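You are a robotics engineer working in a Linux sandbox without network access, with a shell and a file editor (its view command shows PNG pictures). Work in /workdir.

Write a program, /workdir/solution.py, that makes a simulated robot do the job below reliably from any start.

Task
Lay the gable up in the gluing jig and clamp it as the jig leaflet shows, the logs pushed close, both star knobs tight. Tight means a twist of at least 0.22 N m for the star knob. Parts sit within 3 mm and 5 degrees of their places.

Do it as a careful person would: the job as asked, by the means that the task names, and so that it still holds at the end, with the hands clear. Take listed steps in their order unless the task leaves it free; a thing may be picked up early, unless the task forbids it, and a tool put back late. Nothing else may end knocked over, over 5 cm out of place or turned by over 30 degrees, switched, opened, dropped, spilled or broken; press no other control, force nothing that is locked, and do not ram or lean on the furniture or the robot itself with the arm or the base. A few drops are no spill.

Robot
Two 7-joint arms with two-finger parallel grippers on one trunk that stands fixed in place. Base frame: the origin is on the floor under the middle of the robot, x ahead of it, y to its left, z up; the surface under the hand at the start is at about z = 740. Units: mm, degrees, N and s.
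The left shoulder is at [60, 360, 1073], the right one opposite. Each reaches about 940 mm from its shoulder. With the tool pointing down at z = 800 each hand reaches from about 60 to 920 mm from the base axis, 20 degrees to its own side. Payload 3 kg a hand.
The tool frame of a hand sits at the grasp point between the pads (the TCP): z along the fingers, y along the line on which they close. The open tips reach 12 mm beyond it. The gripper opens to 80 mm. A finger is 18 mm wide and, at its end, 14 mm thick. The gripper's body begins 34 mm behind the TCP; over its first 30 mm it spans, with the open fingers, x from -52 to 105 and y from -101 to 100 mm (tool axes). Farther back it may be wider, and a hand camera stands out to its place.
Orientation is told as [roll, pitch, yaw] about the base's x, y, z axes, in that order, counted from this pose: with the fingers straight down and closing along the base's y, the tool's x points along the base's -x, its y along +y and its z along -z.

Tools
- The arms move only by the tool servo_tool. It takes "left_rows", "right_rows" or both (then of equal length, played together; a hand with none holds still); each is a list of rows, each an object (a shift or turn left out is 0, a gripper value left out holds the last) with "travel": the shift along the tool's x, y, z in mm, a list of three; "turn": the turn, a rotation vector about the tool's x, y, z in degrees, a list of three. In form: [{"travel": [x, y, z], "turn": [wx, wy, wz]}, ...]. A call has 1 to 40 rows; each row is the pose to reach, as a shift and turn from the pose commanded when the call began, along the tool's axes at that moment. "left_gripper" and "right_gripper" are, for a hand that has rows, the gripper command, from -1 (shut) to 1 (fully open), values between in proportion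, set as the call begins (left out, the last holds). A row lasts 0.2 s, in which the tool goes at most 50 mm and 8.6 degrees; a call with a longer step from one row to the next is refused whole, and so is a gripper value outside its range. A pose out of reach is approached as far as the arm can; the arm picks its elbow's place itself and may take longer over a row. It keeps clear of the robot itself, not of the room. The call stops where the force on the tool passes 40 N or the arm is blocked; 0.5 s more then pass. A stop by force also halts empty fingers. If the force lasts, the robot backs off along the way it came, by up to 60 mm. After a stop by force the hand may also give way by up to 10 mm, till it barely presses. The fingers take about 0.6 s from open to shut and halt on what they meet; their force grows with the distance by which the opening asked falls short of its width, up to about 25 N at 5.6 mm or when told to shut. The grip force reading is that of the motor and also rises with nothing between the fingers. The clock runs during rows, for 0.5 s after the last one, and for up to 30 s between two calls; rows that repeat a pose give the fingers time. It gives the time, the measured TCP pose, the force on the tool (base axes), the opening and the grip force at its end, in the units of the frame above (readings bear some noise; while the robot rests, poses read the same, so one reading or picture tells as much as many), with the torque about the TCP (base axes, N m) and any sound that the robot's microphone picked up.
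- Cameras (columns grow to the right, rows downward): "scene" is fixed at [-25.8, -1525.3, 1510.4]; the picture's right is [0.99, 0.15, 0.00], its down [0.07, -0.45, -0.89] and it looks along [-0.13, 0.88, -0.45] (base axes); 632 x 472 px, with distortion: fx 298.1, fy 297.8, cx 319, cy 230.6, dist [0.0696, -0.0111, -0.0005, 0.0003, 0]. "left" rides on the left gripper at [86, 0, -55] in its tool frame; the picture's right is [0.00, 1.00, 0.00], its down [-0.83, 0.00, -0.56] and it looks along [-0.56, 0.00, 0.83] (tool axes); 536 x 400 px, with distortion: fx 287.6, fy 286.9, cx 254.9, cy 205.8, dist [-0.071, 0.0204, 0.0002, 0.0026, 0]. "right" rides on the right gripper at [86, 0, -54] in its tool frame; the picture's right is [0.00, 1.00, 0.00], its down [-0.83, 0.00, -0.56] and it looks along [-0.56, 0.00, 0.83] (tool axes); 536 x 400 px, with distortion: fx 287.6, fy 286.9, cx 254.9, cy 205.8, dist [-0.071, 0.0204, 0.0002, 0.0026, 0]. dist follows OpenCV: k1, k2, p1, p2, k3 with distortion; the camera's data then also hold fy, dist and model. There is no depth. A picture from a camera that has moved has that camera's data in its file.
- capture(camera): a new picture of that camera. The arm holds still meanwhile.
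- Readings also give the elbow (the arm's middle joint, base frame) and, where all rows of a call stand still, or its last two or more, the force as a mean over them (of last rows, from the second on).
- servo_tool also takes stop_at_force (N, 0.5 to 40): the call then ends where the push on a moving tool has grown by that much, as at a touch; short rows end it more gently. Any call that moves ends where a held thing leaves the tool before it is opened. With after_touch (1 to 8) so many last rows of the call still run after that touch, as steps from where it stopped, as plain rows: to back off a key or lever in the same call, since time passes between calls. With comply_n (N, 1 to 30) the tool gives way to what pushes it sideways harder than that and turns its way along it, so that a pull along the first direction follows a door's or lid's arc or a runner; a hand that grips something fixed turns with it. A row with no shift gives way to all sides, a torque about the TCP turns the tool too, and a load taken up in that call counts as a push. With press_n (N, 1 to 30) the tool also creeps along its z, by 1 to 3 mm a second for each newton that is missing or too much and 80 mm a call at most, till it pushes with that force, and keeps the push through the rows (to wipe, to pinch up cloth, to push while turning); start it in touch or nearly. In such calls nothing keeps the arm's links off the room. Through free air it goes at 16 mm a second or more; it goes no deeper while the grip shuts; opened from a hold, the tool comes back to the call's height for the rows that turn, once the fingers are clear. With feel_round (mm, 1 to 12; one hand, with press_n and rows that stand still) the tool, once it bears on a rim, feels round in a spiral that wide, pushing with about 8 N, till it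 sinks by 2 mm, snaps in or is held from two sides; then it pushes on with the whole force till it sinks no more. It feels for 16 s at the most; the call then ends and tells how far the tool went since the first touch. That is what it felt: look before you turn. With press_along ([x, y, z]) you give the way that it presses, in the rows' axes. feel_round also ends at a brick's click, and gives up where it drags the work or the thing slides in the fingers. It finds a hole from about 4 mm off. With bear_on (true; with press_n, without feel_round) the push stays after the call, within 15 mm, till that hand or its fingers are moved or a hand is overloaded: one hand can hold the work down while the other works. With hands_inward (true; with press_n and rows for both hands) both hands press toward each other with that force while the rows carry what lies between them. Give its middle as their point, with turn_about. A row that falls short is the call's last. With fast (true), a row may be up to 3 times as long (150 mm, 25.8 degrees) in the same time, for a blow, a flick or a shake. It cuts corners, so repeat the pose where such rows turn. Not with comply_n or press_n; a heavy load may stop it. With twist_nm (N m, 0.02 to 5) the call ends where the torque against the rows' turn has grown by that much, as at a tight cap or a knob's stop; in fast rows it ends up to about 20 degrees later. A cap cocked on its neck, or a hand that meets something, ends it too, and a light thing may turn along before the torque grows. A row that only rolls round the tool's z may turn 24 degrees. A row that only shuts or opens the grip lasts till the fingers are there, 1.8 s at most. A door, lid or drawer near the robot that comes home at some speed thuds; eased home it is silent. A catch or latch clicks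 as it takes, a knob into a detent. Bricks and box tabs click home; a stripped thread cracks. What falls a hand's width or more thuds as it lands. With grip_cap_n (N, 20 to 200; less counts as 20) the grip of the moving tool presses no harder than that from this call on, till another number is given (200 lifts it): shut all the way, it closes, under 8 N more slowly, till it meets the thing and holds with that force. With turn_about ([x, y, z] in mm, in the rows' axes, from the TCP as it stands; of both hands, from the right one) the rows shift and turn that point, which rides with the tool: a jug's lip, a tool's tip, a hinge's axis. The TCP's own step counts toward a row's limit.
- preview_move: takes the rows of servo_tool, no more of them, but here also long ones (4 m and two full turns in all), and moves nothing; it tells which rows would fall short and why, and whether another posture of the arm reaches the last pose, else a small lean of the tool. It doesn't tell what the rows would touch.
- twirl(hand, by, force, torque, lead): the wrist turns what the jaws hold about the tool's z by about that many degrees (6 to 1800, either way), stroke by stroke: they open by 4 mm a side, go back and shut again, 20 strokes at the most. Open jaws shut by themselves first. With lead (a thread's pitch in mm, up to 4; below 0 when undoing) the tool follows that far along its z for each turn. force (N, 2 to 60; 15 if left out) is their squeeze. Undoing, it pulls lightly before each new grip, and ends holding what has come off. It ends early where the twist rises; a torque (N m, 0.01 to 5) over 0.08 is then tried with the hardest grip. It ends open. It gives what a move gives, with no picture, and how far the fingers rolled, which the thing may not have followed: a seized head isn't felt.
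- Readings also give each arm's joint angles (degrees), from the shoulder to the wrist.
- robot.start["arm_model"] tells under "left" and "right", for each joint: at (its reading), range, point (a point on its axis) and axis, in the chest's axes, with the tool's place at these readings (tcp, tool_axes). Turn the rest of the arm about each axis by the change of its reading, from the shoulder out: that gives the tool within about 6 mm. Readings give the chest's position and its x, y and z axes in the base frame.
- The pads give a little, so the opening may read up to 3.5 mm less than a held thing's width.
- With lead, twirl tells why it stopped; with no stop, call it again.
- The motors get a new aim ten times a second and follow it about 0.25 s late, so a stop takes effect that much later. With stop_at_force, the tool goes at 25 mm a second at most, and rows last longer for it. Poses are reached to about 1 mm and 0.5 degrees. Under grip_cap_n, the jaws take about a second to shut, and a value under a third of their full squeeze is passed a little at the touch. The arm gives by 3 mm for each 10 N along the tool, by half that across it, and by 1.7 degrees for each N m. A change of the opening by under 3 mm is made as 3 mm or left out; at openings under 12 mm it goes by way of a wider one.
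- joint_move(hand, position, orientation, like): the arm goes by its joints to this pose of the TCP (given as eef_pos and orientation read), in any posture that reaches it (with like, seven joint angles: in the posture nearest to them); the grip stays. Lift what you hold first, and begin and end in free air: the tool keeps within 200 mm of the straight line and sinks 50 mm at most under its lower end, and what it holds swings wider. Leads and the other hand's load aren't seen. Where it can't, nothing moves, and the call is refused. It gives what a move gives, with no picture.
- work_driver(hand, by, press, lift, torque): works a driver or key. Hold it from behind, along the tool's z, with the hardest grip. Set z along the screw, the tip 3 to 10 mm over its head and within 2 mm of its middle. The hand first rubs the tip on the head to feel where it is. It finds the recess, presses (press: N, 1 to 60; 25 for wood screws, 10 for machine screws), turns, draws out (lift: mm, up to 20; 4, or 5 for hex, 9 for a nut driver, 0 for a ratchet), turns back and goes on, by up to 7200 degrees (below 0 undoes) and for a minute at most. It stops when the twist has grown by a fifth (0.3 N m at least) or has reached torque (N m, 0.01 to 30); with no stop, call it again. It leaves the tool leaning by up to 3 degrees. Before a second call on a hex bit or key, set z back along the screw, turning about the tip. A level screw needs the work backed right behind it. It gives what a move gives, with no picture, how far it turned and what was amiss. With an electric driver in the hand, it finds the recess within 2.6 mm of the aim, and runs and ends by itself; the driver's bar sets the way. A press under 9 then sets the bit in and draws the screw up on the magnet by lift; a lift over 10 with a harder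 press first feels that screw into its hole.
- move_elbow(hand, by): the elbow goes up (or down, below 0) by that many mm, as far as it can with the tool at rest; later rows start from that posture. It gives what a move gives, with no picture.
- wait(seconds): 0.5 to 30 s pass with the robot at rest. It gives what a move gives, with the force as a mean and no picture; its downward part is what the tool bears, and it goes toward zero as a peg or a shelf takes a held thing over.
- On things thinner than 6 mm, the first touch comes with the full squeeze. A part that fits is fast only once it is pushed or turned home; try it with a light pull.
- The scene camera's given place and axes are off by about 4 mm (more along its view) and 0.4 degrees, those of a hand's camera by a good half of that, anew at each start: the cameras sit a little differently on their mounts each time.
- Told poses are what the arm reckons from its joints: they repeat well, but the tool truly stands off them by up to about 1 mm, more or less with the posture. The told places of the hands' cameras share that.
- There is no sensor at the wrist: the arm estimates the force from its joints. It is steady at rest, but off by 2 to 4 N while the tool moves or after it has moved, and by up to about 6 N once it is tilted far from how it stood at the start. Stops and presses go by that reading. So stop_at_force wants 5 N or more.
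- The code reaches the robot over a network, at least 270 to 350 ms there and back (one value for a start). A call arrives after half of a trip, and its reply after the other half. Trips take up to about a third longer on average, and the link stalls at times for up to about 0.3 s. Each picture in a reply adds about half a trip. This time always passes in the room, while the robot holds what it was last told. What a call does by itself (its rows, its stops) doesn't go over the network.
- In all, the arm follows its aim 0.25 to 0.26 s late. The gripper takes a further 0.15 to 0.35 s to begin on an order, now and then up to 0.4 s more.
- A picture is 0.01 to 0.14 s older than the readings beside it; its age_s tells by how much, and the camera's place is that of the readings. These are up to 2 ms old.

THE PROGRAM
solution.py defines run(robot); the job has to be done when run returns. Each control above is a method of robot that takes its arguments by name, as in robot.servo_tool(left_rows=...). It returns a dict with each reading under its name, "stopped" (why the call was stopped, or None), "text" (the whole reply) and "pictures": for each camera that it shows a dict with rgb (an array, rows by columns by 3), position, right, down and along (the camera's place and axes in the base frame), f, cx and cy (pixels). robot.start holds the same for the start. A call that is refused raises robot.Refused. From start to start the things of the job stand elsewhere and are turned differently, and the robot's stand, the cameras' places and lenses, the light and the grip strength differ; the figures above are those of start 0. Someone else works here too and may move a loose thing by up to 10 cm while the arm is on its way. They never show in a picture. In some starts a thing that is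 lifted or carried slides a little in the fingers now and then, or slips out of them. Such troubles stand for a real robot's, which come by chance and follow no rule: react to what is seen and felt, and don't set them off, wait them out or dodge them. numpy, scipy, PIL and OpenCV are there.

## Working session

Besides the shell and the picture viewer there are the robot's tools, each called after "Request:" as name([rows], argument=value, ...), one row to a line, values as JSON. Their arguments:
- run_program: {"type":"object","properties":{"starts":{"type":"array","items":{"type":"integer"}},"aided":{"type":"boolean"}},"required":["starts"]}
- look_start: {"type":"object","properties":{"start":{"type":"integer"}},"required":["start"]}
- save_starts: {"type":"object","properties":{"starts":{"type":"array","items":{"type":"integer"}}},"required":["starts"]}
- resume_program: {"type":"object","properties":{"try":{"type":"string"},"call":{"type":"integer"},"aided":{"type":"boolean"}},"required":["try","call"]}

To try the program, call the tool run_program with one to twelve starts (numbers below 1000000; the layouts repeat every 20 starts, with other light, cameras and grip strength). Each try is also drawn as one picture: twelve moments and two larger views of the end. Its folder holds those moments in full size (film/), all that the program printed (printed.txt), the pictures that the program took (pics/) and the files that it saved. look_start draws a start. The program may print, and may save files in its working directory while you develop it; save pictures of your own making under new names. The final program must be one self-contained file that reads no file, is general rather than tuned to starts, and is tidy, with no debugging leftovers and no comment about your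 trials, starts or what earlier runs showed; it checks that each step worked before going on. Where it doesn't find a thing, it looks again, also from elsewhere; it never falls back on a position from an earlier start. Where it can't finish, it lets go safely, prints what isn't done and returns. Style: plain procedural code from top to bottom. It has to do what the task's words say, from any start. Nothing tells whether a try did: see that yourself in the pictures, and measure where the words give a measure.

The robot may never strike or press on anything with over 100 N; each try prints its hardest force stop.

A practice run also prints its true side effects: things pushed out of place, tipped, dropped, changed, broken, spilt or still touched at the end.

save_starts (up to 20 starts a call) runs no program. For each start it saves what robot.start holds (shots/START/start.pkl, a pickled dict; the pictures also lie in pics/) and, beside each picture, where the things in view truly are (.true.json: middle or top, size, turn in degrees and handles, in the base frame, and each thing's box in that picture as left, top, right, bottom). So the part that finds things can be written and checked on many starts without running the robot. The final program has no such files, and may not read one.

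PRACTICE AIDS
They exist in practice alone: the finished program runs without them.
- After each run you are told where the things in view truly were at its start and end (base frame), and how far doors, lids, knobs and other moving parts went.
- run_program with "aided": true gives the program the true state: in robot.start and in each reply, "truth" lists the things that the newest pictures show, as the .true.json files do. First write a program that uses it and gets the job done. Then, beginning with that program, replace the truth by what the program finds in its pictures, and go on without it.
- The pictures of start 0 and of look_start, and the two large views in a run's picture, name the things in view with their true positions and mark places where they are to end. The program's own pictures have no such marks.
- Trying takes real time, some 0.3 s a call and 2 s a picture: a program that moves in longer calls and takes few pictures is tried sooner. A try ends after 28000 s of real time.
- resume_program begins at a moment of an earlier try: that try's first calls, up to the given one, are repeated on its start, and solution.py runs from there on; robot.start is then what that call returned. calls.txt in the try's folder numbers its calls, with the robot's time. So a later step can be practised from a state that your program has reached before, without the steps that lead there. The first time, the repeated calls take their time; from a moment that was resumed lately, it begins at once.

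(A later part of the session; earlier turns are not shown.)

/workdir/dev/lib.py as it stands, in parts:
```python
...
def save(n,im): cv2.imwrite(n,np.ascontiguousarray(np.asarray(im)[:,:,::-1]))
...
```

Request:
run_program(starts=[320,321,322,323,324,325,326,327,328,329])

```text
start 320: the program ran to its end; ended at 978 s after 276 calls; force stops 0; side effects: none; picture: runs/044_start320/film.png
truly, at the start (base frame, mm): eaves mitered log middle [625.0, 321.0, 756.0], turned -90.0 degrees; lower mitered log middle [462.0, 302.0, 756.0], turned -70.0 degrees; upper mitered log middle [690.0, 313.0, 756.0], turned -90.0 degrees; peak mitered log middle [560.0, 403.0, 756.0], turned -118.0 degrees; heel spacer middle [523.0, -412.0, 756.0], turned -54.0 degrees; clamping bar middle [439.0, -377.0, 751.0], turned 92.0 degrees; thick washer middle [610.0, -201.0, 758.0], turned -88.0 degrees; heel spacer middle [437.0, -265.0, 753.0], turned 2.0 degrees; clamping bar middle [530.0, -264.0, 755.0], turned 91.0 degrees; thick washer middle [613.0, -271.0, 758.0], turned -88.0 degrees; star knob middle [758.0, -267.0, 753.0], turned 166.0 degrees; star knob middle [673.0, -414.0, 759.0], turned 39.0 degrees; clamp board middle [594.0, -292.0, 751.0], turned -88.0 degrees; gable stock board middle [600.0, 325.0, 744.0], turned -90.0 degrees; gluing jig middle [620.0, 20.0, 771.0], turned -90.0 degrees; bed leaflet middle [889.0, -400.0, 873.0], turned -90.0 degrees
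truly, at the end (base frame, mm): eaves mitered log middle [558.0, 19.0, 768.0], turned -90.0 degrees; lower mitered log middle [578.0, 19.0, 768.0], turned -90.0 degrees; upper mitered log middle [597.0, 19.0, 768.0], turned -90.0 degrees; peak mitered log middle [617.0, 19.0, 768.0], turned -90.0 degrees; clamping bar middle [626.0, -17.0, 781.0], turned -1.0 degrees; thick washer middle [652.0, -17.0, 789.0], turned -73.0 degrees; clamping bar middle [627.0, 53.0, 781.0], turned 0.0 degrees; star knob middle [652.0, -16.0, 801.0], turned 134.0 degrees; star knob middle [652.0, 54.0, 801.0], turned 39.0 degrees
The gable is laid up and clamped.

start 321: the program ran to its end; ended at 935 s after 264 calls; force stops 0; side effects: none; picture: runs/044_start321/film.png
truly, at the start (base frame, mm): eaves mitered log middle [625.0, 271.0, 756.0], turned -90.0 degrees; lower mitered log middle [495.0, 287.0, 756.0], turned -90.0 degrees; upper mitered log middle [677.0, 238.0, 756.0], turned 95.0 degrees; peak mitered log middle [553.0, 385.0, 756.0], turned -103.0 degrees; heel spacer middle [726.0, -426.0, 756.0], turned 158.0 degrees; clamping bar middle [480.0, -421.0, 755.0], turned 89.0 degrees; thick washer middle [620.0, -245.0, 758.0], turned -90.0 degrees; heel spacer middle [724.0, -472.0, 756.0], turned -155.0 degrees; clamping bar middle [550.0, -315.0, 755.0], turned -90.0 degrees; thick washer middle [620.0, -315.0, 758.0], turned -90.0 degrees; star knob middle [527.0, -474.0, 759.0], turned -92.0 degrees; star knob middle [762.0, -373.0, 751.0], turned -83.0 degrees; gable stock board middle [600.0, 275.0, 744.0], turned -90.0 degrees; gluing jig middle [620.0, -30.0, 771.0], turned -90.0 degrees; clamp board middle [600.0, -335.0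, 751.0], turned -90.0 degrees; jig leaflet middle [875.0, -4.0, 873.0], turned -92.0 degrees
truly, at the end (base frame, mm): eaves mitered log middle [558.0, -30.0, 768.0], turned -90.0 degrees; lower mitered log middle [578.0, -31.0, 768.0], turned -90.0 degrees; upper mitered log middle [597.0, -31.0, 768.0], turned -90.0 degrees; peak mitered log middle [617.0, -31.0, 768.0], turned -90.0 degrees; clamping bar middle [626.0, 4.0, 781.0], turned 0.0 degrees; thick washer middle [652.0, -66.0, 789.0], turned -65.0 degrees; clamping bar middle [626.0, -66.0, 781.0], turned 0.0 degrees; star knob middle [652.0, 4.0, 801.0], turned -83.0 degrees; star knob middle [652.0, -66.0, 801.0], turned -111.0 degrees
Setback: the peak log slipped out of the fingers
The gable is laid up and clamped.

start 322: the program ran to its end; ended at 932 s after 246 calls; force stops 0; side effects: none; picture: runs/044_start322/film.png
truly, at the start (base frame, mm): eaves mitered log middle [525.0, 371.0, 756.0], turned -90.0 degrees; lower mitered log middle [380.0, 452.0, 756.0], turned 92.0 degrees; upper mitered log middle [590.0, 363.0, 756.0], turned -90.0 degrees; peak mitered log middle [461.0, 397.0, 756.0], turned 113.0 degrees; heel spacer middle [415.0, -374.0, 756.0], turned -105.0 degrees; clamping bar middle [356.0, -298.0, 755.0], turned -103.0 degrees; thick washer middle [520.0, -145.0, 758.0], turned -90.0 degrees; heel spacer middle [568.0, -329.0, 756.0], turned -37.0 degrees; clamping bar middle [450.0, -215.0, 755.0], turned -90.0 degrees; thick washer middle [520.0, -215.0, 758.0], turned -90.0 degrees; star knob middle [631.0, -195.0, 759.0], turned -45.0 degrees; star knob middle [365.0, -158.0, 759.0], turned 166.0 degrees; gable stock board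 middle [500.0, 375.0, 744.0], turned -90.0 degrees; jig leaflet middle [780.0, 202.0, 873.0], turned -91.0 degrees; clamp board middle [500.0, -235.0, 751.0], turned -90.0 degrees; doll blanket middle [794.0, 525.0, 761.0], its own corners [[763.0, 525.0, 741.0], [771.0, 427.0, 742.0], [809.0, 458.0, 753.0], [898.0, 643.0, 750.0]], 29% lying open
truly, at the end (base frame, mm): eaves mitered log middle [460.0, 69.0, 768.0], turned -90.0 degrees; lower mitered log middle [479.0, 69.0, 768.0], turned -90.0 degrees; upper mitered log middle [499.0, 70.0, 768.0], turned -90.0 degrees; peak mitered log middle [519.0, 69.0, 768.0], turned -90.0 degrees; heel spacer middle [596.0, 104.0, 768.0], turned -76.0 degrees; clamping bar middle [527.0, 104.0, 781.0], turned 0.0 degrees; thick washer middle [554.0, 35.0, 789.0], turned -90.0 degrees; heel spacer middle [595.0, 35.0, 768.0], turned -8.0 degrees; clamping bar middle [528.0, 34.0, 781.0], turned 0.0 degrees; star knob middle [554.0, 104.0, 801.0], turned -53.0 degrees
truly, parts that move: gift box left back ear turns from 90 (shut) to 0 (open) degrees: 0 at the start, 0 to 0 on the way, 0 at the end; gift box lid flap turns from 90 (shut) to 0 (open) degrees: 0 at the start, 0 to 0 on the way, 0 at the end; gift box left lid wing turns from 90 (shut) to 0 (open) degrees: 0 at the start, 0 to 0 on the way, 0 at the end; gift box lid turns from 90 (shut) to 0 (open) degrees: 0 at the start, 0 to 0 on the way, 0 at the end
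The gable is laid up and clamped.

start 323: the program ran to its end; ended at 943 s after 265 calls; force stops 0; side effects: none; picture: runs/044_start323/film.png
truly, at the start (base frame, mm): eaves mitered log middle [649.0, 256.0, 756.0], turned -90.0 degrees; lower mitered log middle [510.0, 228.0, 756.0], turned 106.0 degrees; upper mitered log middle [713.0, 272.0, 756.0], turned -89.0 degrees; peak mitered log middle [582.0, 285.0, 756.0], turned -89.0 degrees; heel spacer middle [541.0, -447.0, 756.0], turned 147.0 degrees; clamping bar middle [540.0, -315.0, 755.0], turned -90.0 degrees; thick washer middle [670.0, -245.0, 758.0], turned -90.0 degrees; heel spacer middle [652.0, -493.0, 747.0], turned -110.0 degrees; clamping bar middle [600.0, -315.0, 755.0], turned -90.0 degrees; thick washer middle [670.0, -315.0, 758.0], turned -90.0 degrees; star knob middle [763.0, -309.0, 759.0], turned 72.0 degrees; star knob middle [816.0, -426.0, 753.0], turned 115.0 degrees; gable stock board middle [622.0, 282.0, 744.0], turned -89.0 degrees; gluing jig middle [670.0, -30.0, 771.0], turned -90.0 degrees; clamp board middle [650.0, -335.0, 751.0], turned -90.0 degrees
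truly, at the end (base frame, mm): eaves mitered log middle [610.0, -31.0, 768.0], turned -91.0 degrees; lower mitered log middle [630.0, -31.0, 768.0], turned -91.0 degrees; upper mitered log middle [649.0, -31.0, 768.0], turned -91.0 degrees; peak mitered log middle [669.0, -31.0, 768.0], turned -90.0 degrees; clamping bar middle [678.0, 4.0, 781.0], turned 0.0 degrees; thick washer middle [704.0, -66.0, 789.0], turned -90.0 degrees; clamping bar middle [679.0, -66.0, 781.0], turned 0.0 degrees; star knob middle [705.0, 4.0, 801.0], turned 58.0 degrees; star knob middle [704.0, -66.0, 801.0], turned 77.0 degrees
The gable is laid up and clamped.

start 324: the program ran to its end; ended at 934 s after 260 calls; force stops 0; side effects: none; picture: runs/044_start324/film.png
truly, at the start (base frame, mm): eaves mitered log middle [625.0, 421.0, 756.0], turned -90.0 degrees; lower mitered log middle [433.0, 364.0, 752.0], turned 100.0 degrees; upper mitered log middle [690.0, 413.0, 756.0], turned -90.0 degrees; peak mitered log middle [531.0, 474.0, 756.0], turned 86.0 degrees; heel spacer middle [641.0, -260.0, 756.0], turned 81.0 degrees; clamping bar middle [454.0, -238.0, 753.0], turned -71.0 degrees; thick washer middle [634.0, -96.0, 758.0], turned -90.0 degrees; heel spacer middle [702.0, -313.0, 756.0], turned -154.0 degrees; clamping bar middle [571.0, -247.0, 755.0], turned -96.0 degrees; thick washer middle [634.0, -166.0, 758.0], turned -90.0 degrees; star knob middle [754.0, -179.0, 759.0], turned -97.0 degrees; star knob middle [712.0, -112.0, 759.0], turned 144.0 degrees; gable stock board middle [600.0, 425.0, 744.0], turned -90.0 degrees; clamp board middle [614.0, -187.0, 751.0], turned -90.0 degrees; gluing jig middle [620.0, 120.0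, 771.0], turned -90.0 degrees; jig leaflet middle [885.0, 170.0, 873.0], turned -90.0 degrees
truly, at the end (base frame, mm): eaves mitered log middle [559.0, 121.0, 768.0], turned -90.0 degrees; lower mitered log middle [579.0, 120.0, 768.0], turned -90.0 degrees; upper mitered log middle [598.0, 120.0, 768.0], turned -90.0 degrees; peak mitered log middle [618.0, 120.0, 768.0], turned -90.0 degrees; heel spacer middle [695.0, 155.0, 768.0], turned 95.0 degrees; clamping bar middle [627.0, 154.0, 781.0], turned 0.0 degrees; thick washer middle [652.0, 155.0, 789.0], turned -75.0 degrees; heel spacer middle [695.0, 84.0, 768.0], turned -125.0 degrees; clamping bar middle [626.0, 85.0, 781.0], turned 0.0 degrees; star knob middle [653.0, 85.0, 801.0], turned -114.0 degrees; star knob middle [653.0, 155.0, 801.0], turned 107.0 degrees
The gable is laid up and clamped.

start 325: the program ran to its end; ended at 1015 s after 290 calls; force stops 0; side effects: none; picture: runs/044_start325/film.png
truly, at the start (base frame, mm): eaves mitered log middle [475.0, 371.0, 756.0], turned -90.0 degrees; lower mitered log middle [314.0, 327.0, 756.0], turned 131.0 degrees; upper mitered log middle [553.0, 314.0, 756.0], turned 90.0 degrees; peak mitered log middle [322.0, 456.0, 756.0], turned -178.0 degrees; heel spacer middle [519.0, -266.0, 756.0], turned -52.0 degrees; clamping bar middle [304.0, -157.0, 755.0], turned 117.0 degrees; heel spacer middle [290.0, -288.0, 752.0], turned 99.0 degrees; clamping bar middle [400.0, -215.0, 755.0], turned -90.0 degrees; star knob middle [592.0, -283.0, 759.0], turned -70.0 degrees; star knob middle [516.0, -348.0, 759.0], turned 1.0 degrees; gable stock board middle [450.0, 375.0, 744.0], turned -90.0 degrees; jig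 leaflet middle [724.0, 128.0, 873.0], turned -92.0 degrees; bed leaflet middle [739.0, -350.0, 873.0], turned -90.0 degrees; doll blanket middle [744.0, 525.0, 761.0], its own corners [[713.0, 525.0, 741.0], [721.0, 426.0, 742.0], [759.0, 457.0, 753.0], [848.0, 642.0, 750.0]], 29% lying open; clamp board middle [450.0, -235.0, 751.0], turned -90.0 degrees; gluing jig middle [470.0, 70.0, 771.0], turned -90.0 degrees
truly, at the end (base frame, mm): eaves mitered log middle [409.0, 70.0, 768.0], turned -90.0 degrees; lower mitered log middle [428.0, 69.0, 768.0], turned -90.0 degrees; upper mitered log middle [448.0, 69.0, 768.0], turned -90.0 degrees; peak mitered log middle [467.0, 69.0, 768.0], turned -90.0 degrees; heel spacer middle [544.0, 104.0, 768.0], turned -22.0 degrees; clamping bar middle [477.0, 35.0, 781.0], turned 0.0 degrees; thick washer middle [502.0, 34.0, 789.0], turned -90.0 degrees; heel spacer middle [544.0, 34.0, 768.0], turned -1.0 degrees; clamping bar middle [476.0, 105.0, 781.0], turned -1.0 degrees; star knob middle [502.0, 34.0, 801.0], turned -83.0 degrees; star knob middle [503.0, 104.0, 801.0], turned 4.0 degrees
The gable is laid up and clamped.

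start 326: the program ran to its end; ended at 989 s after 275 calls; force stops 0; side effects: none; picture: runs/044_start326/film.png
truly, at the start (base frame, mm): eaves mitered log middle [475.0, 421.0, 756.0], turned -90.0 degrees; lower mitered log middle [345.0, 437.0, 756.0], turned -90.0 degrees; upper mitered log middle [540.0, 413.0, 756.0], turned -90.0 degrees; peak mitered log middle [437.0, 526.0, 756.0], turned -84.0 degrees; clamping bar middle [414.0, -175.0, 755.0], turned -89.0 degrees; star knob middle [568.0, -299.0, 759.0], turned 92.0 degrees; star knob middle [549.0, -189.0, 759.0], turned 99.0 degrees; jig leaflet middle [735.0, 170.0, 873.0], turned -90.0 degrees; gable stock board middle [450.0, 425.0, 744.0], turned -90.0 degrees; gluing jig middle [470.0, 120.0, 771.0], turned -90.0 degrees; bed leaflet middle [739.0, -300.0, 873.0], turned -90.0 degrees; clamp board middle [464.0, -194.0, 751.0], turned -89.0 degrees; doll blanket middle [744.0, 575.0, 761.0], its own corners [[713.0, 575.0, 741.0], [720.0, 477.0, 742.0], [759.0, 508.0, 753.0], [848.0, 693.0, 750.0]], 29% lying open
truly, at the end (base frame, mm): eaves mitered log middle [409.0, 120.0, 768.0], turned -90.0 degrees; lower mitered log middle [428.0, 120.0, 768.0], turned -90.0 degrees; upper mitered log middle [448.0, 120.0, 768.0], turned -90.0 degrees; peak mitered log middle [467.0, 120.0, 768.0], turned -90.0 degrees; heel spacer middle [545.0, 85.0, 768.0], turned 92.0 degrees; clamping bar middle [477.0, 86.0, 781.0], turned 0.0 degrees; thick washer middle [503.0, 85.0, 789.0], turned -74.0 degrees; heel spacer middle [544.0, 155.0, 768.0], turned 119.0 degrees; clamping bar middle [476.0, 156.0, 781.0], turned -1.0 degrees; star knob middle [503.0, 155.0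, 801.0], turned 47.0 degrees; star knob middle [502.0, 85.0, 801.0], turned 84.0 degrees
Setback: the spacer is no longer where it was
The gable is laid up and clamped.

start 327: the program ran to its end; ended at 878 s after 249 calls; force stops 0; side effects: none; picture: runs/044_start327/film.png
truly, at the start (base frame, mm): eaves mitered log middle [558.0, 322.0, 756.0], turned -89.0 degrees; lower mitered log middle [427.0, 336.0, 756.0], turned -89.0 degrees; upper mitered log middle [623.0, 315.0, 756.0], turned -89.0 degrees; peak mitered log middle [489.0, 402.0, 756.0], turned -112.0 degrees; clamping bar middle [635.0, -429.0, 755.0], turned -78.0 degrees; thick washer middle [570.0, -195.0, 758.0], turned -90.0 degrees; clamping bar middle [407.0, -327.0, 755.0], turned 58.0 degrees; thick washer middle [570.0, -265.0, 758.0], turned -90.0 degrees; star knob middle [514.0, -371.0, 759.0], turned 149.0 degrees; star knob middle [668.0, -229.0, 759.0], turned -112.0 degrees; clamp board middle [550.0, -285.0, 751.0], turned -90.0 degrees; bed leaflet middle [839.0, -400.0, 873.0], turned -90.0 degrees; gable stock board middle [532.0, 326.0, 744.0], turned -89.0 degrees; gluing jig middle [570.0, 20.0, 771.0], turned -90.0 degrees; jig leaflet middle [835.0, 70.0, 873.0], turned -90.0 degrees; doll blanket middle [844.0, 475.0, 761.0], its own corners [[813.0, 475.0, 741.0], [821.0, 377.0, 742.0], [859.0, 408.0, 753.0], [948.0, 593.0, 750.0]], 29% lying open
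truly, at the end (base frame, mm): eaves mitered log middle [509.0, 20.0, 768.0], turned -90.0 degrees; lower mitered log middle [529.0, 20.0, 768.0], turned -90.0 degrees; upper mitered log middle [548.0, 20.0, 768.0], turned -90.0 degrees; peak mitered log middle [568.0, 20.0, 768.0], turned -90.0 degrees; clamping bar middle [578.0, -15.0, 781.0], turned 0.0 degrees; thick washer middle [603.0, -15.0, 789.0], turned -74.0 degrees; clamping bar middle [577.0, 55.0, 781.0], turned 0.0 degrees; star knob middle [603.0, 55.0, 801.0], turned 143.0 degrees; star knob middle [603.0, -15.0, 801.0], turned -129.0 degrees
truly, parts that move: gift box left side turns from 90 (shut) to 0 (open) degrees: 0 at the start, 0 to 0 on the way, 0 at the end; gift box left lid wing turns from 90 (shut) to 0 (open) degrees: 0 at the start, 0 to 0 on the way, 0 at the end; gift box left back ear turns from 90 (shut) to 0 (open) degrees: 0 at the start, 0 to 0 on the way, 0 at the end; gift box left front ear turns from 90 (shut) to 0 (open) degrees: -0 at the start, -0 to -0 on the way, -0 at the end
The gable is laid up and clamped.

start 328: the program ran to its end; ended at 935 s after 262 calls; force stops 0; side effects: none; picture: runs/044_start328/film.png
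truly, at the start (base frame, mm): eaves mitered log middle [475.0, 271.0, 756.0], turned -90.0 degrees; upper mitered log middle [540.0, 263.0, 756.0], turned -90.0 degrees; peak mitered log middle [410.0, 279.0, 756.0], turned -90.0 degrees; heel spacer middle [416.0, -351.0, 756.0], turned -92.0 degrees; clamping bar middle [303.0, -405.0, 755.0], turned -87.0 degrees; heel spacer middle [553.0, -342.0, 756.0], turned 68.0 degrees; clamping bar middle [477.0, -446.0, 755.0], turned 146.0 degrees; star knob middle [537.0, -263.0, 759.0], turned 161.0 degrees; star knob middle [493.0, -326.0, 759.0], turned -86.0 degrees; jig leaflet middle [725.0, 71.0, 873.0], turned -90.0 degrees; bed leaflet middle [739.0, -450.0, 873.0], turned -90.0 degrees; clamp board middle [426.0, -332.0, 751.0], turned -92.0 degrees; gable stock board middle [450.0, 275.0, 744.0], turned -90.0 degrees; doll blanket middle [744.0, 425.0, 761.0], its own corners [[713.0, 425.0, 741.0], [721.0, 327.0, 742.0], [759.0, 358.0, 753.0], [848.0, 543.0, 750.0]], 29% lying open; gluing jig middle [470.0, -30.0, 771.0], turned -90.0 degrees
truly, at the end (base frame, mm): eaves mitered log middle [409.0, -30.0, 768.0], turned -90.0 degrees; lower mitered log middle [429.0, -30.0, 768.0], turned -90.0 degrees; upper mitered log middle [448.0, -30.0, 768.0], turned -90.0 degrees; peak mitered log middle [468.0, -30.0, 768.0], turned -90.0 degrees; clamping bar middle [477.0, -65.0, 781.0], turned 0.0 degrees; thick washer middle [503.0, 5.0, 789.0], turned -76.0 degrees; clamping bar middle [477.0, 4.0, 781.0], turned 0.0 degrees; star knob middle [503.0, -65.0, 801.0], turned 163.0 degrees; star knob middle [503.0, 5.0, 801.0], turned -100.0 degrees
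Setback: the eaves log is no longer where it was
The gable is laid up and clamped.

start 329: the program ran to its end; ended at 916 s after 250 calls; force stops 0; side effects: none; picture: runs/044_start329/film.png
truly, at the start (base frame, mm): eaves mitered log middle [625.0, 371.0, 756.0], turned -90.0 degrees; lower mitered log middle [484.0, 417.0, 756.0], turned -61.0 degrees; upper mitered log middle [690.0, 363.0, 756.0], turned -90.0 degrees; peak mitered log middle [560.0, 379.0, 756.0], turned -90.0 degrees; heel spacer middle [722.0, -287.0, 756.0], turned -45.0 degrees; clamping bar middle [480.0, -214.0, 755.0], turned -94.0 degrees; thick washer middle [615.0, -153.0, 758.0], turned -94.0 degrees; heel spacer middle [518.0, -381.0, 756.0], turned 20.0 degrees; clamping bar middle [533.0, -197.0, 755.0], turned -104.0 degrees; thick washer middle [610.0, -223.0, 758.0], turned -94.0 degrees; star knob middle [604.0, -367.0, 759.0], turned 168.0 degrees; star knob middle [682.0, -382.0, 759.0], turned -128.0 degrees; clamp board middle [589.0, -241.0, 751.0], turned -94.0 degrees; gable stock board middle [600.0, 375.0, 744.0], turned -90.0 degrees; gluing jig middle [620.0, 70.0, 771.0], turned -90.0 degrees; jig leaflet middle [875.0, 109.0, 873.0], turned -89.0 degrees
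truly, at the end (base frame, mm): eaves mitered log middle [559.0, 70.0, 768.0], turned -90.0 degrees; lower mitered log middle [579.0, 71.0, 768.0], turned -90.0 degrees; upper mitered log middle [598.0, 70.0, 768.0], turned -90.0 degrees; peak mitered log middle [618.0, 70.0, 768.0], turned -90.0 degrees; heel spacer middle [695.0, 35.0, 768.0], turned -16.0 degrees; clamping bar middle [626.0, 35.0, 781.0], turned 0.0 degrees; thick washer middle [653.0, 35.0, 789.0], turned -79.0 degrees; heel spacer middle [695.0, 105.0, 768.0], turned 47.0 degrees; clamping bar middle [627.0, 104.0, 781.0], turned 0.0 degrees; star knob middle [653.0, 35.0, 801.0], turned 151.0 degrees; star knob middle [653.0, 105.0, 801.0], turned -132.0 degrees
truly, parts that move: gift box left side turns from 90 (shut) to 0 (open) degrees: 0 at the start, 0 to 0 on the way, 0 at the end; gift box left back ear turns from 90 (shut) to 0 (open) degrees: 0 at the start, 0 to 0 on the way, 0 at the end; gift box left lid wing turns from 90 (shut) to 0 (open) degrees: 0 at the start, 0 to 0 on the way, 0 at the end; gift box left front ear turns from 90 (shut) to 0 (open) degrees: -0 at the start, -0 to -0 on the way, -0 at the end
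The gable is laid up and clamped.
```

```bash
cd /workdir && md5sum solution.py dev/final_v7.py && cat > dev/last.py <<'E'
import glob,sys
from PIL import Image, ImageDraw
ims=[]
for d in sorted(glob.glob(f'runs/{sys.argv[1]}_start*')):
    f=sorted(glob.glob(d+'/pics/*.png'))[-1]
    im=Image.open(f).convert('RGB').rotate(180)
    ImageDraw.Draw(im).text((5,5),d.split('start')[-1],fill=(255,0,0))
    ims.append(im)
W,H=536,400
M=Image.new('RGB',(W*4,H*3))
for i,im in enumerate(ims): M.paste(im.resize((W,H)),((i%4)*W,(i//4)*H))
M.save(f'dev/m{sys.argv[1]}.png')
E
python dev/last.py 044; for d in runs/044_start*; do echo $d $(grep -c twirl $d/calls.txt) twirls; done
```

```text
d56109b695f6c5254172643714873cb0  solution.py
d56109b695f6c5254172643714873cb0  dev/final_v7.py
runs/044_start320 8 twirls
runs/044_start321 8 twirls
runs/044_start322 8 twirls
runs/044_start323 8 twirls
runs/044_start324 8 twirls
runs/044_start325 8 twirls
runs/044_start326 8 twirls
runs/044_start327 8 twirls
runs/044_start328 8 twirls
runs/044_start329 8 twirls
```

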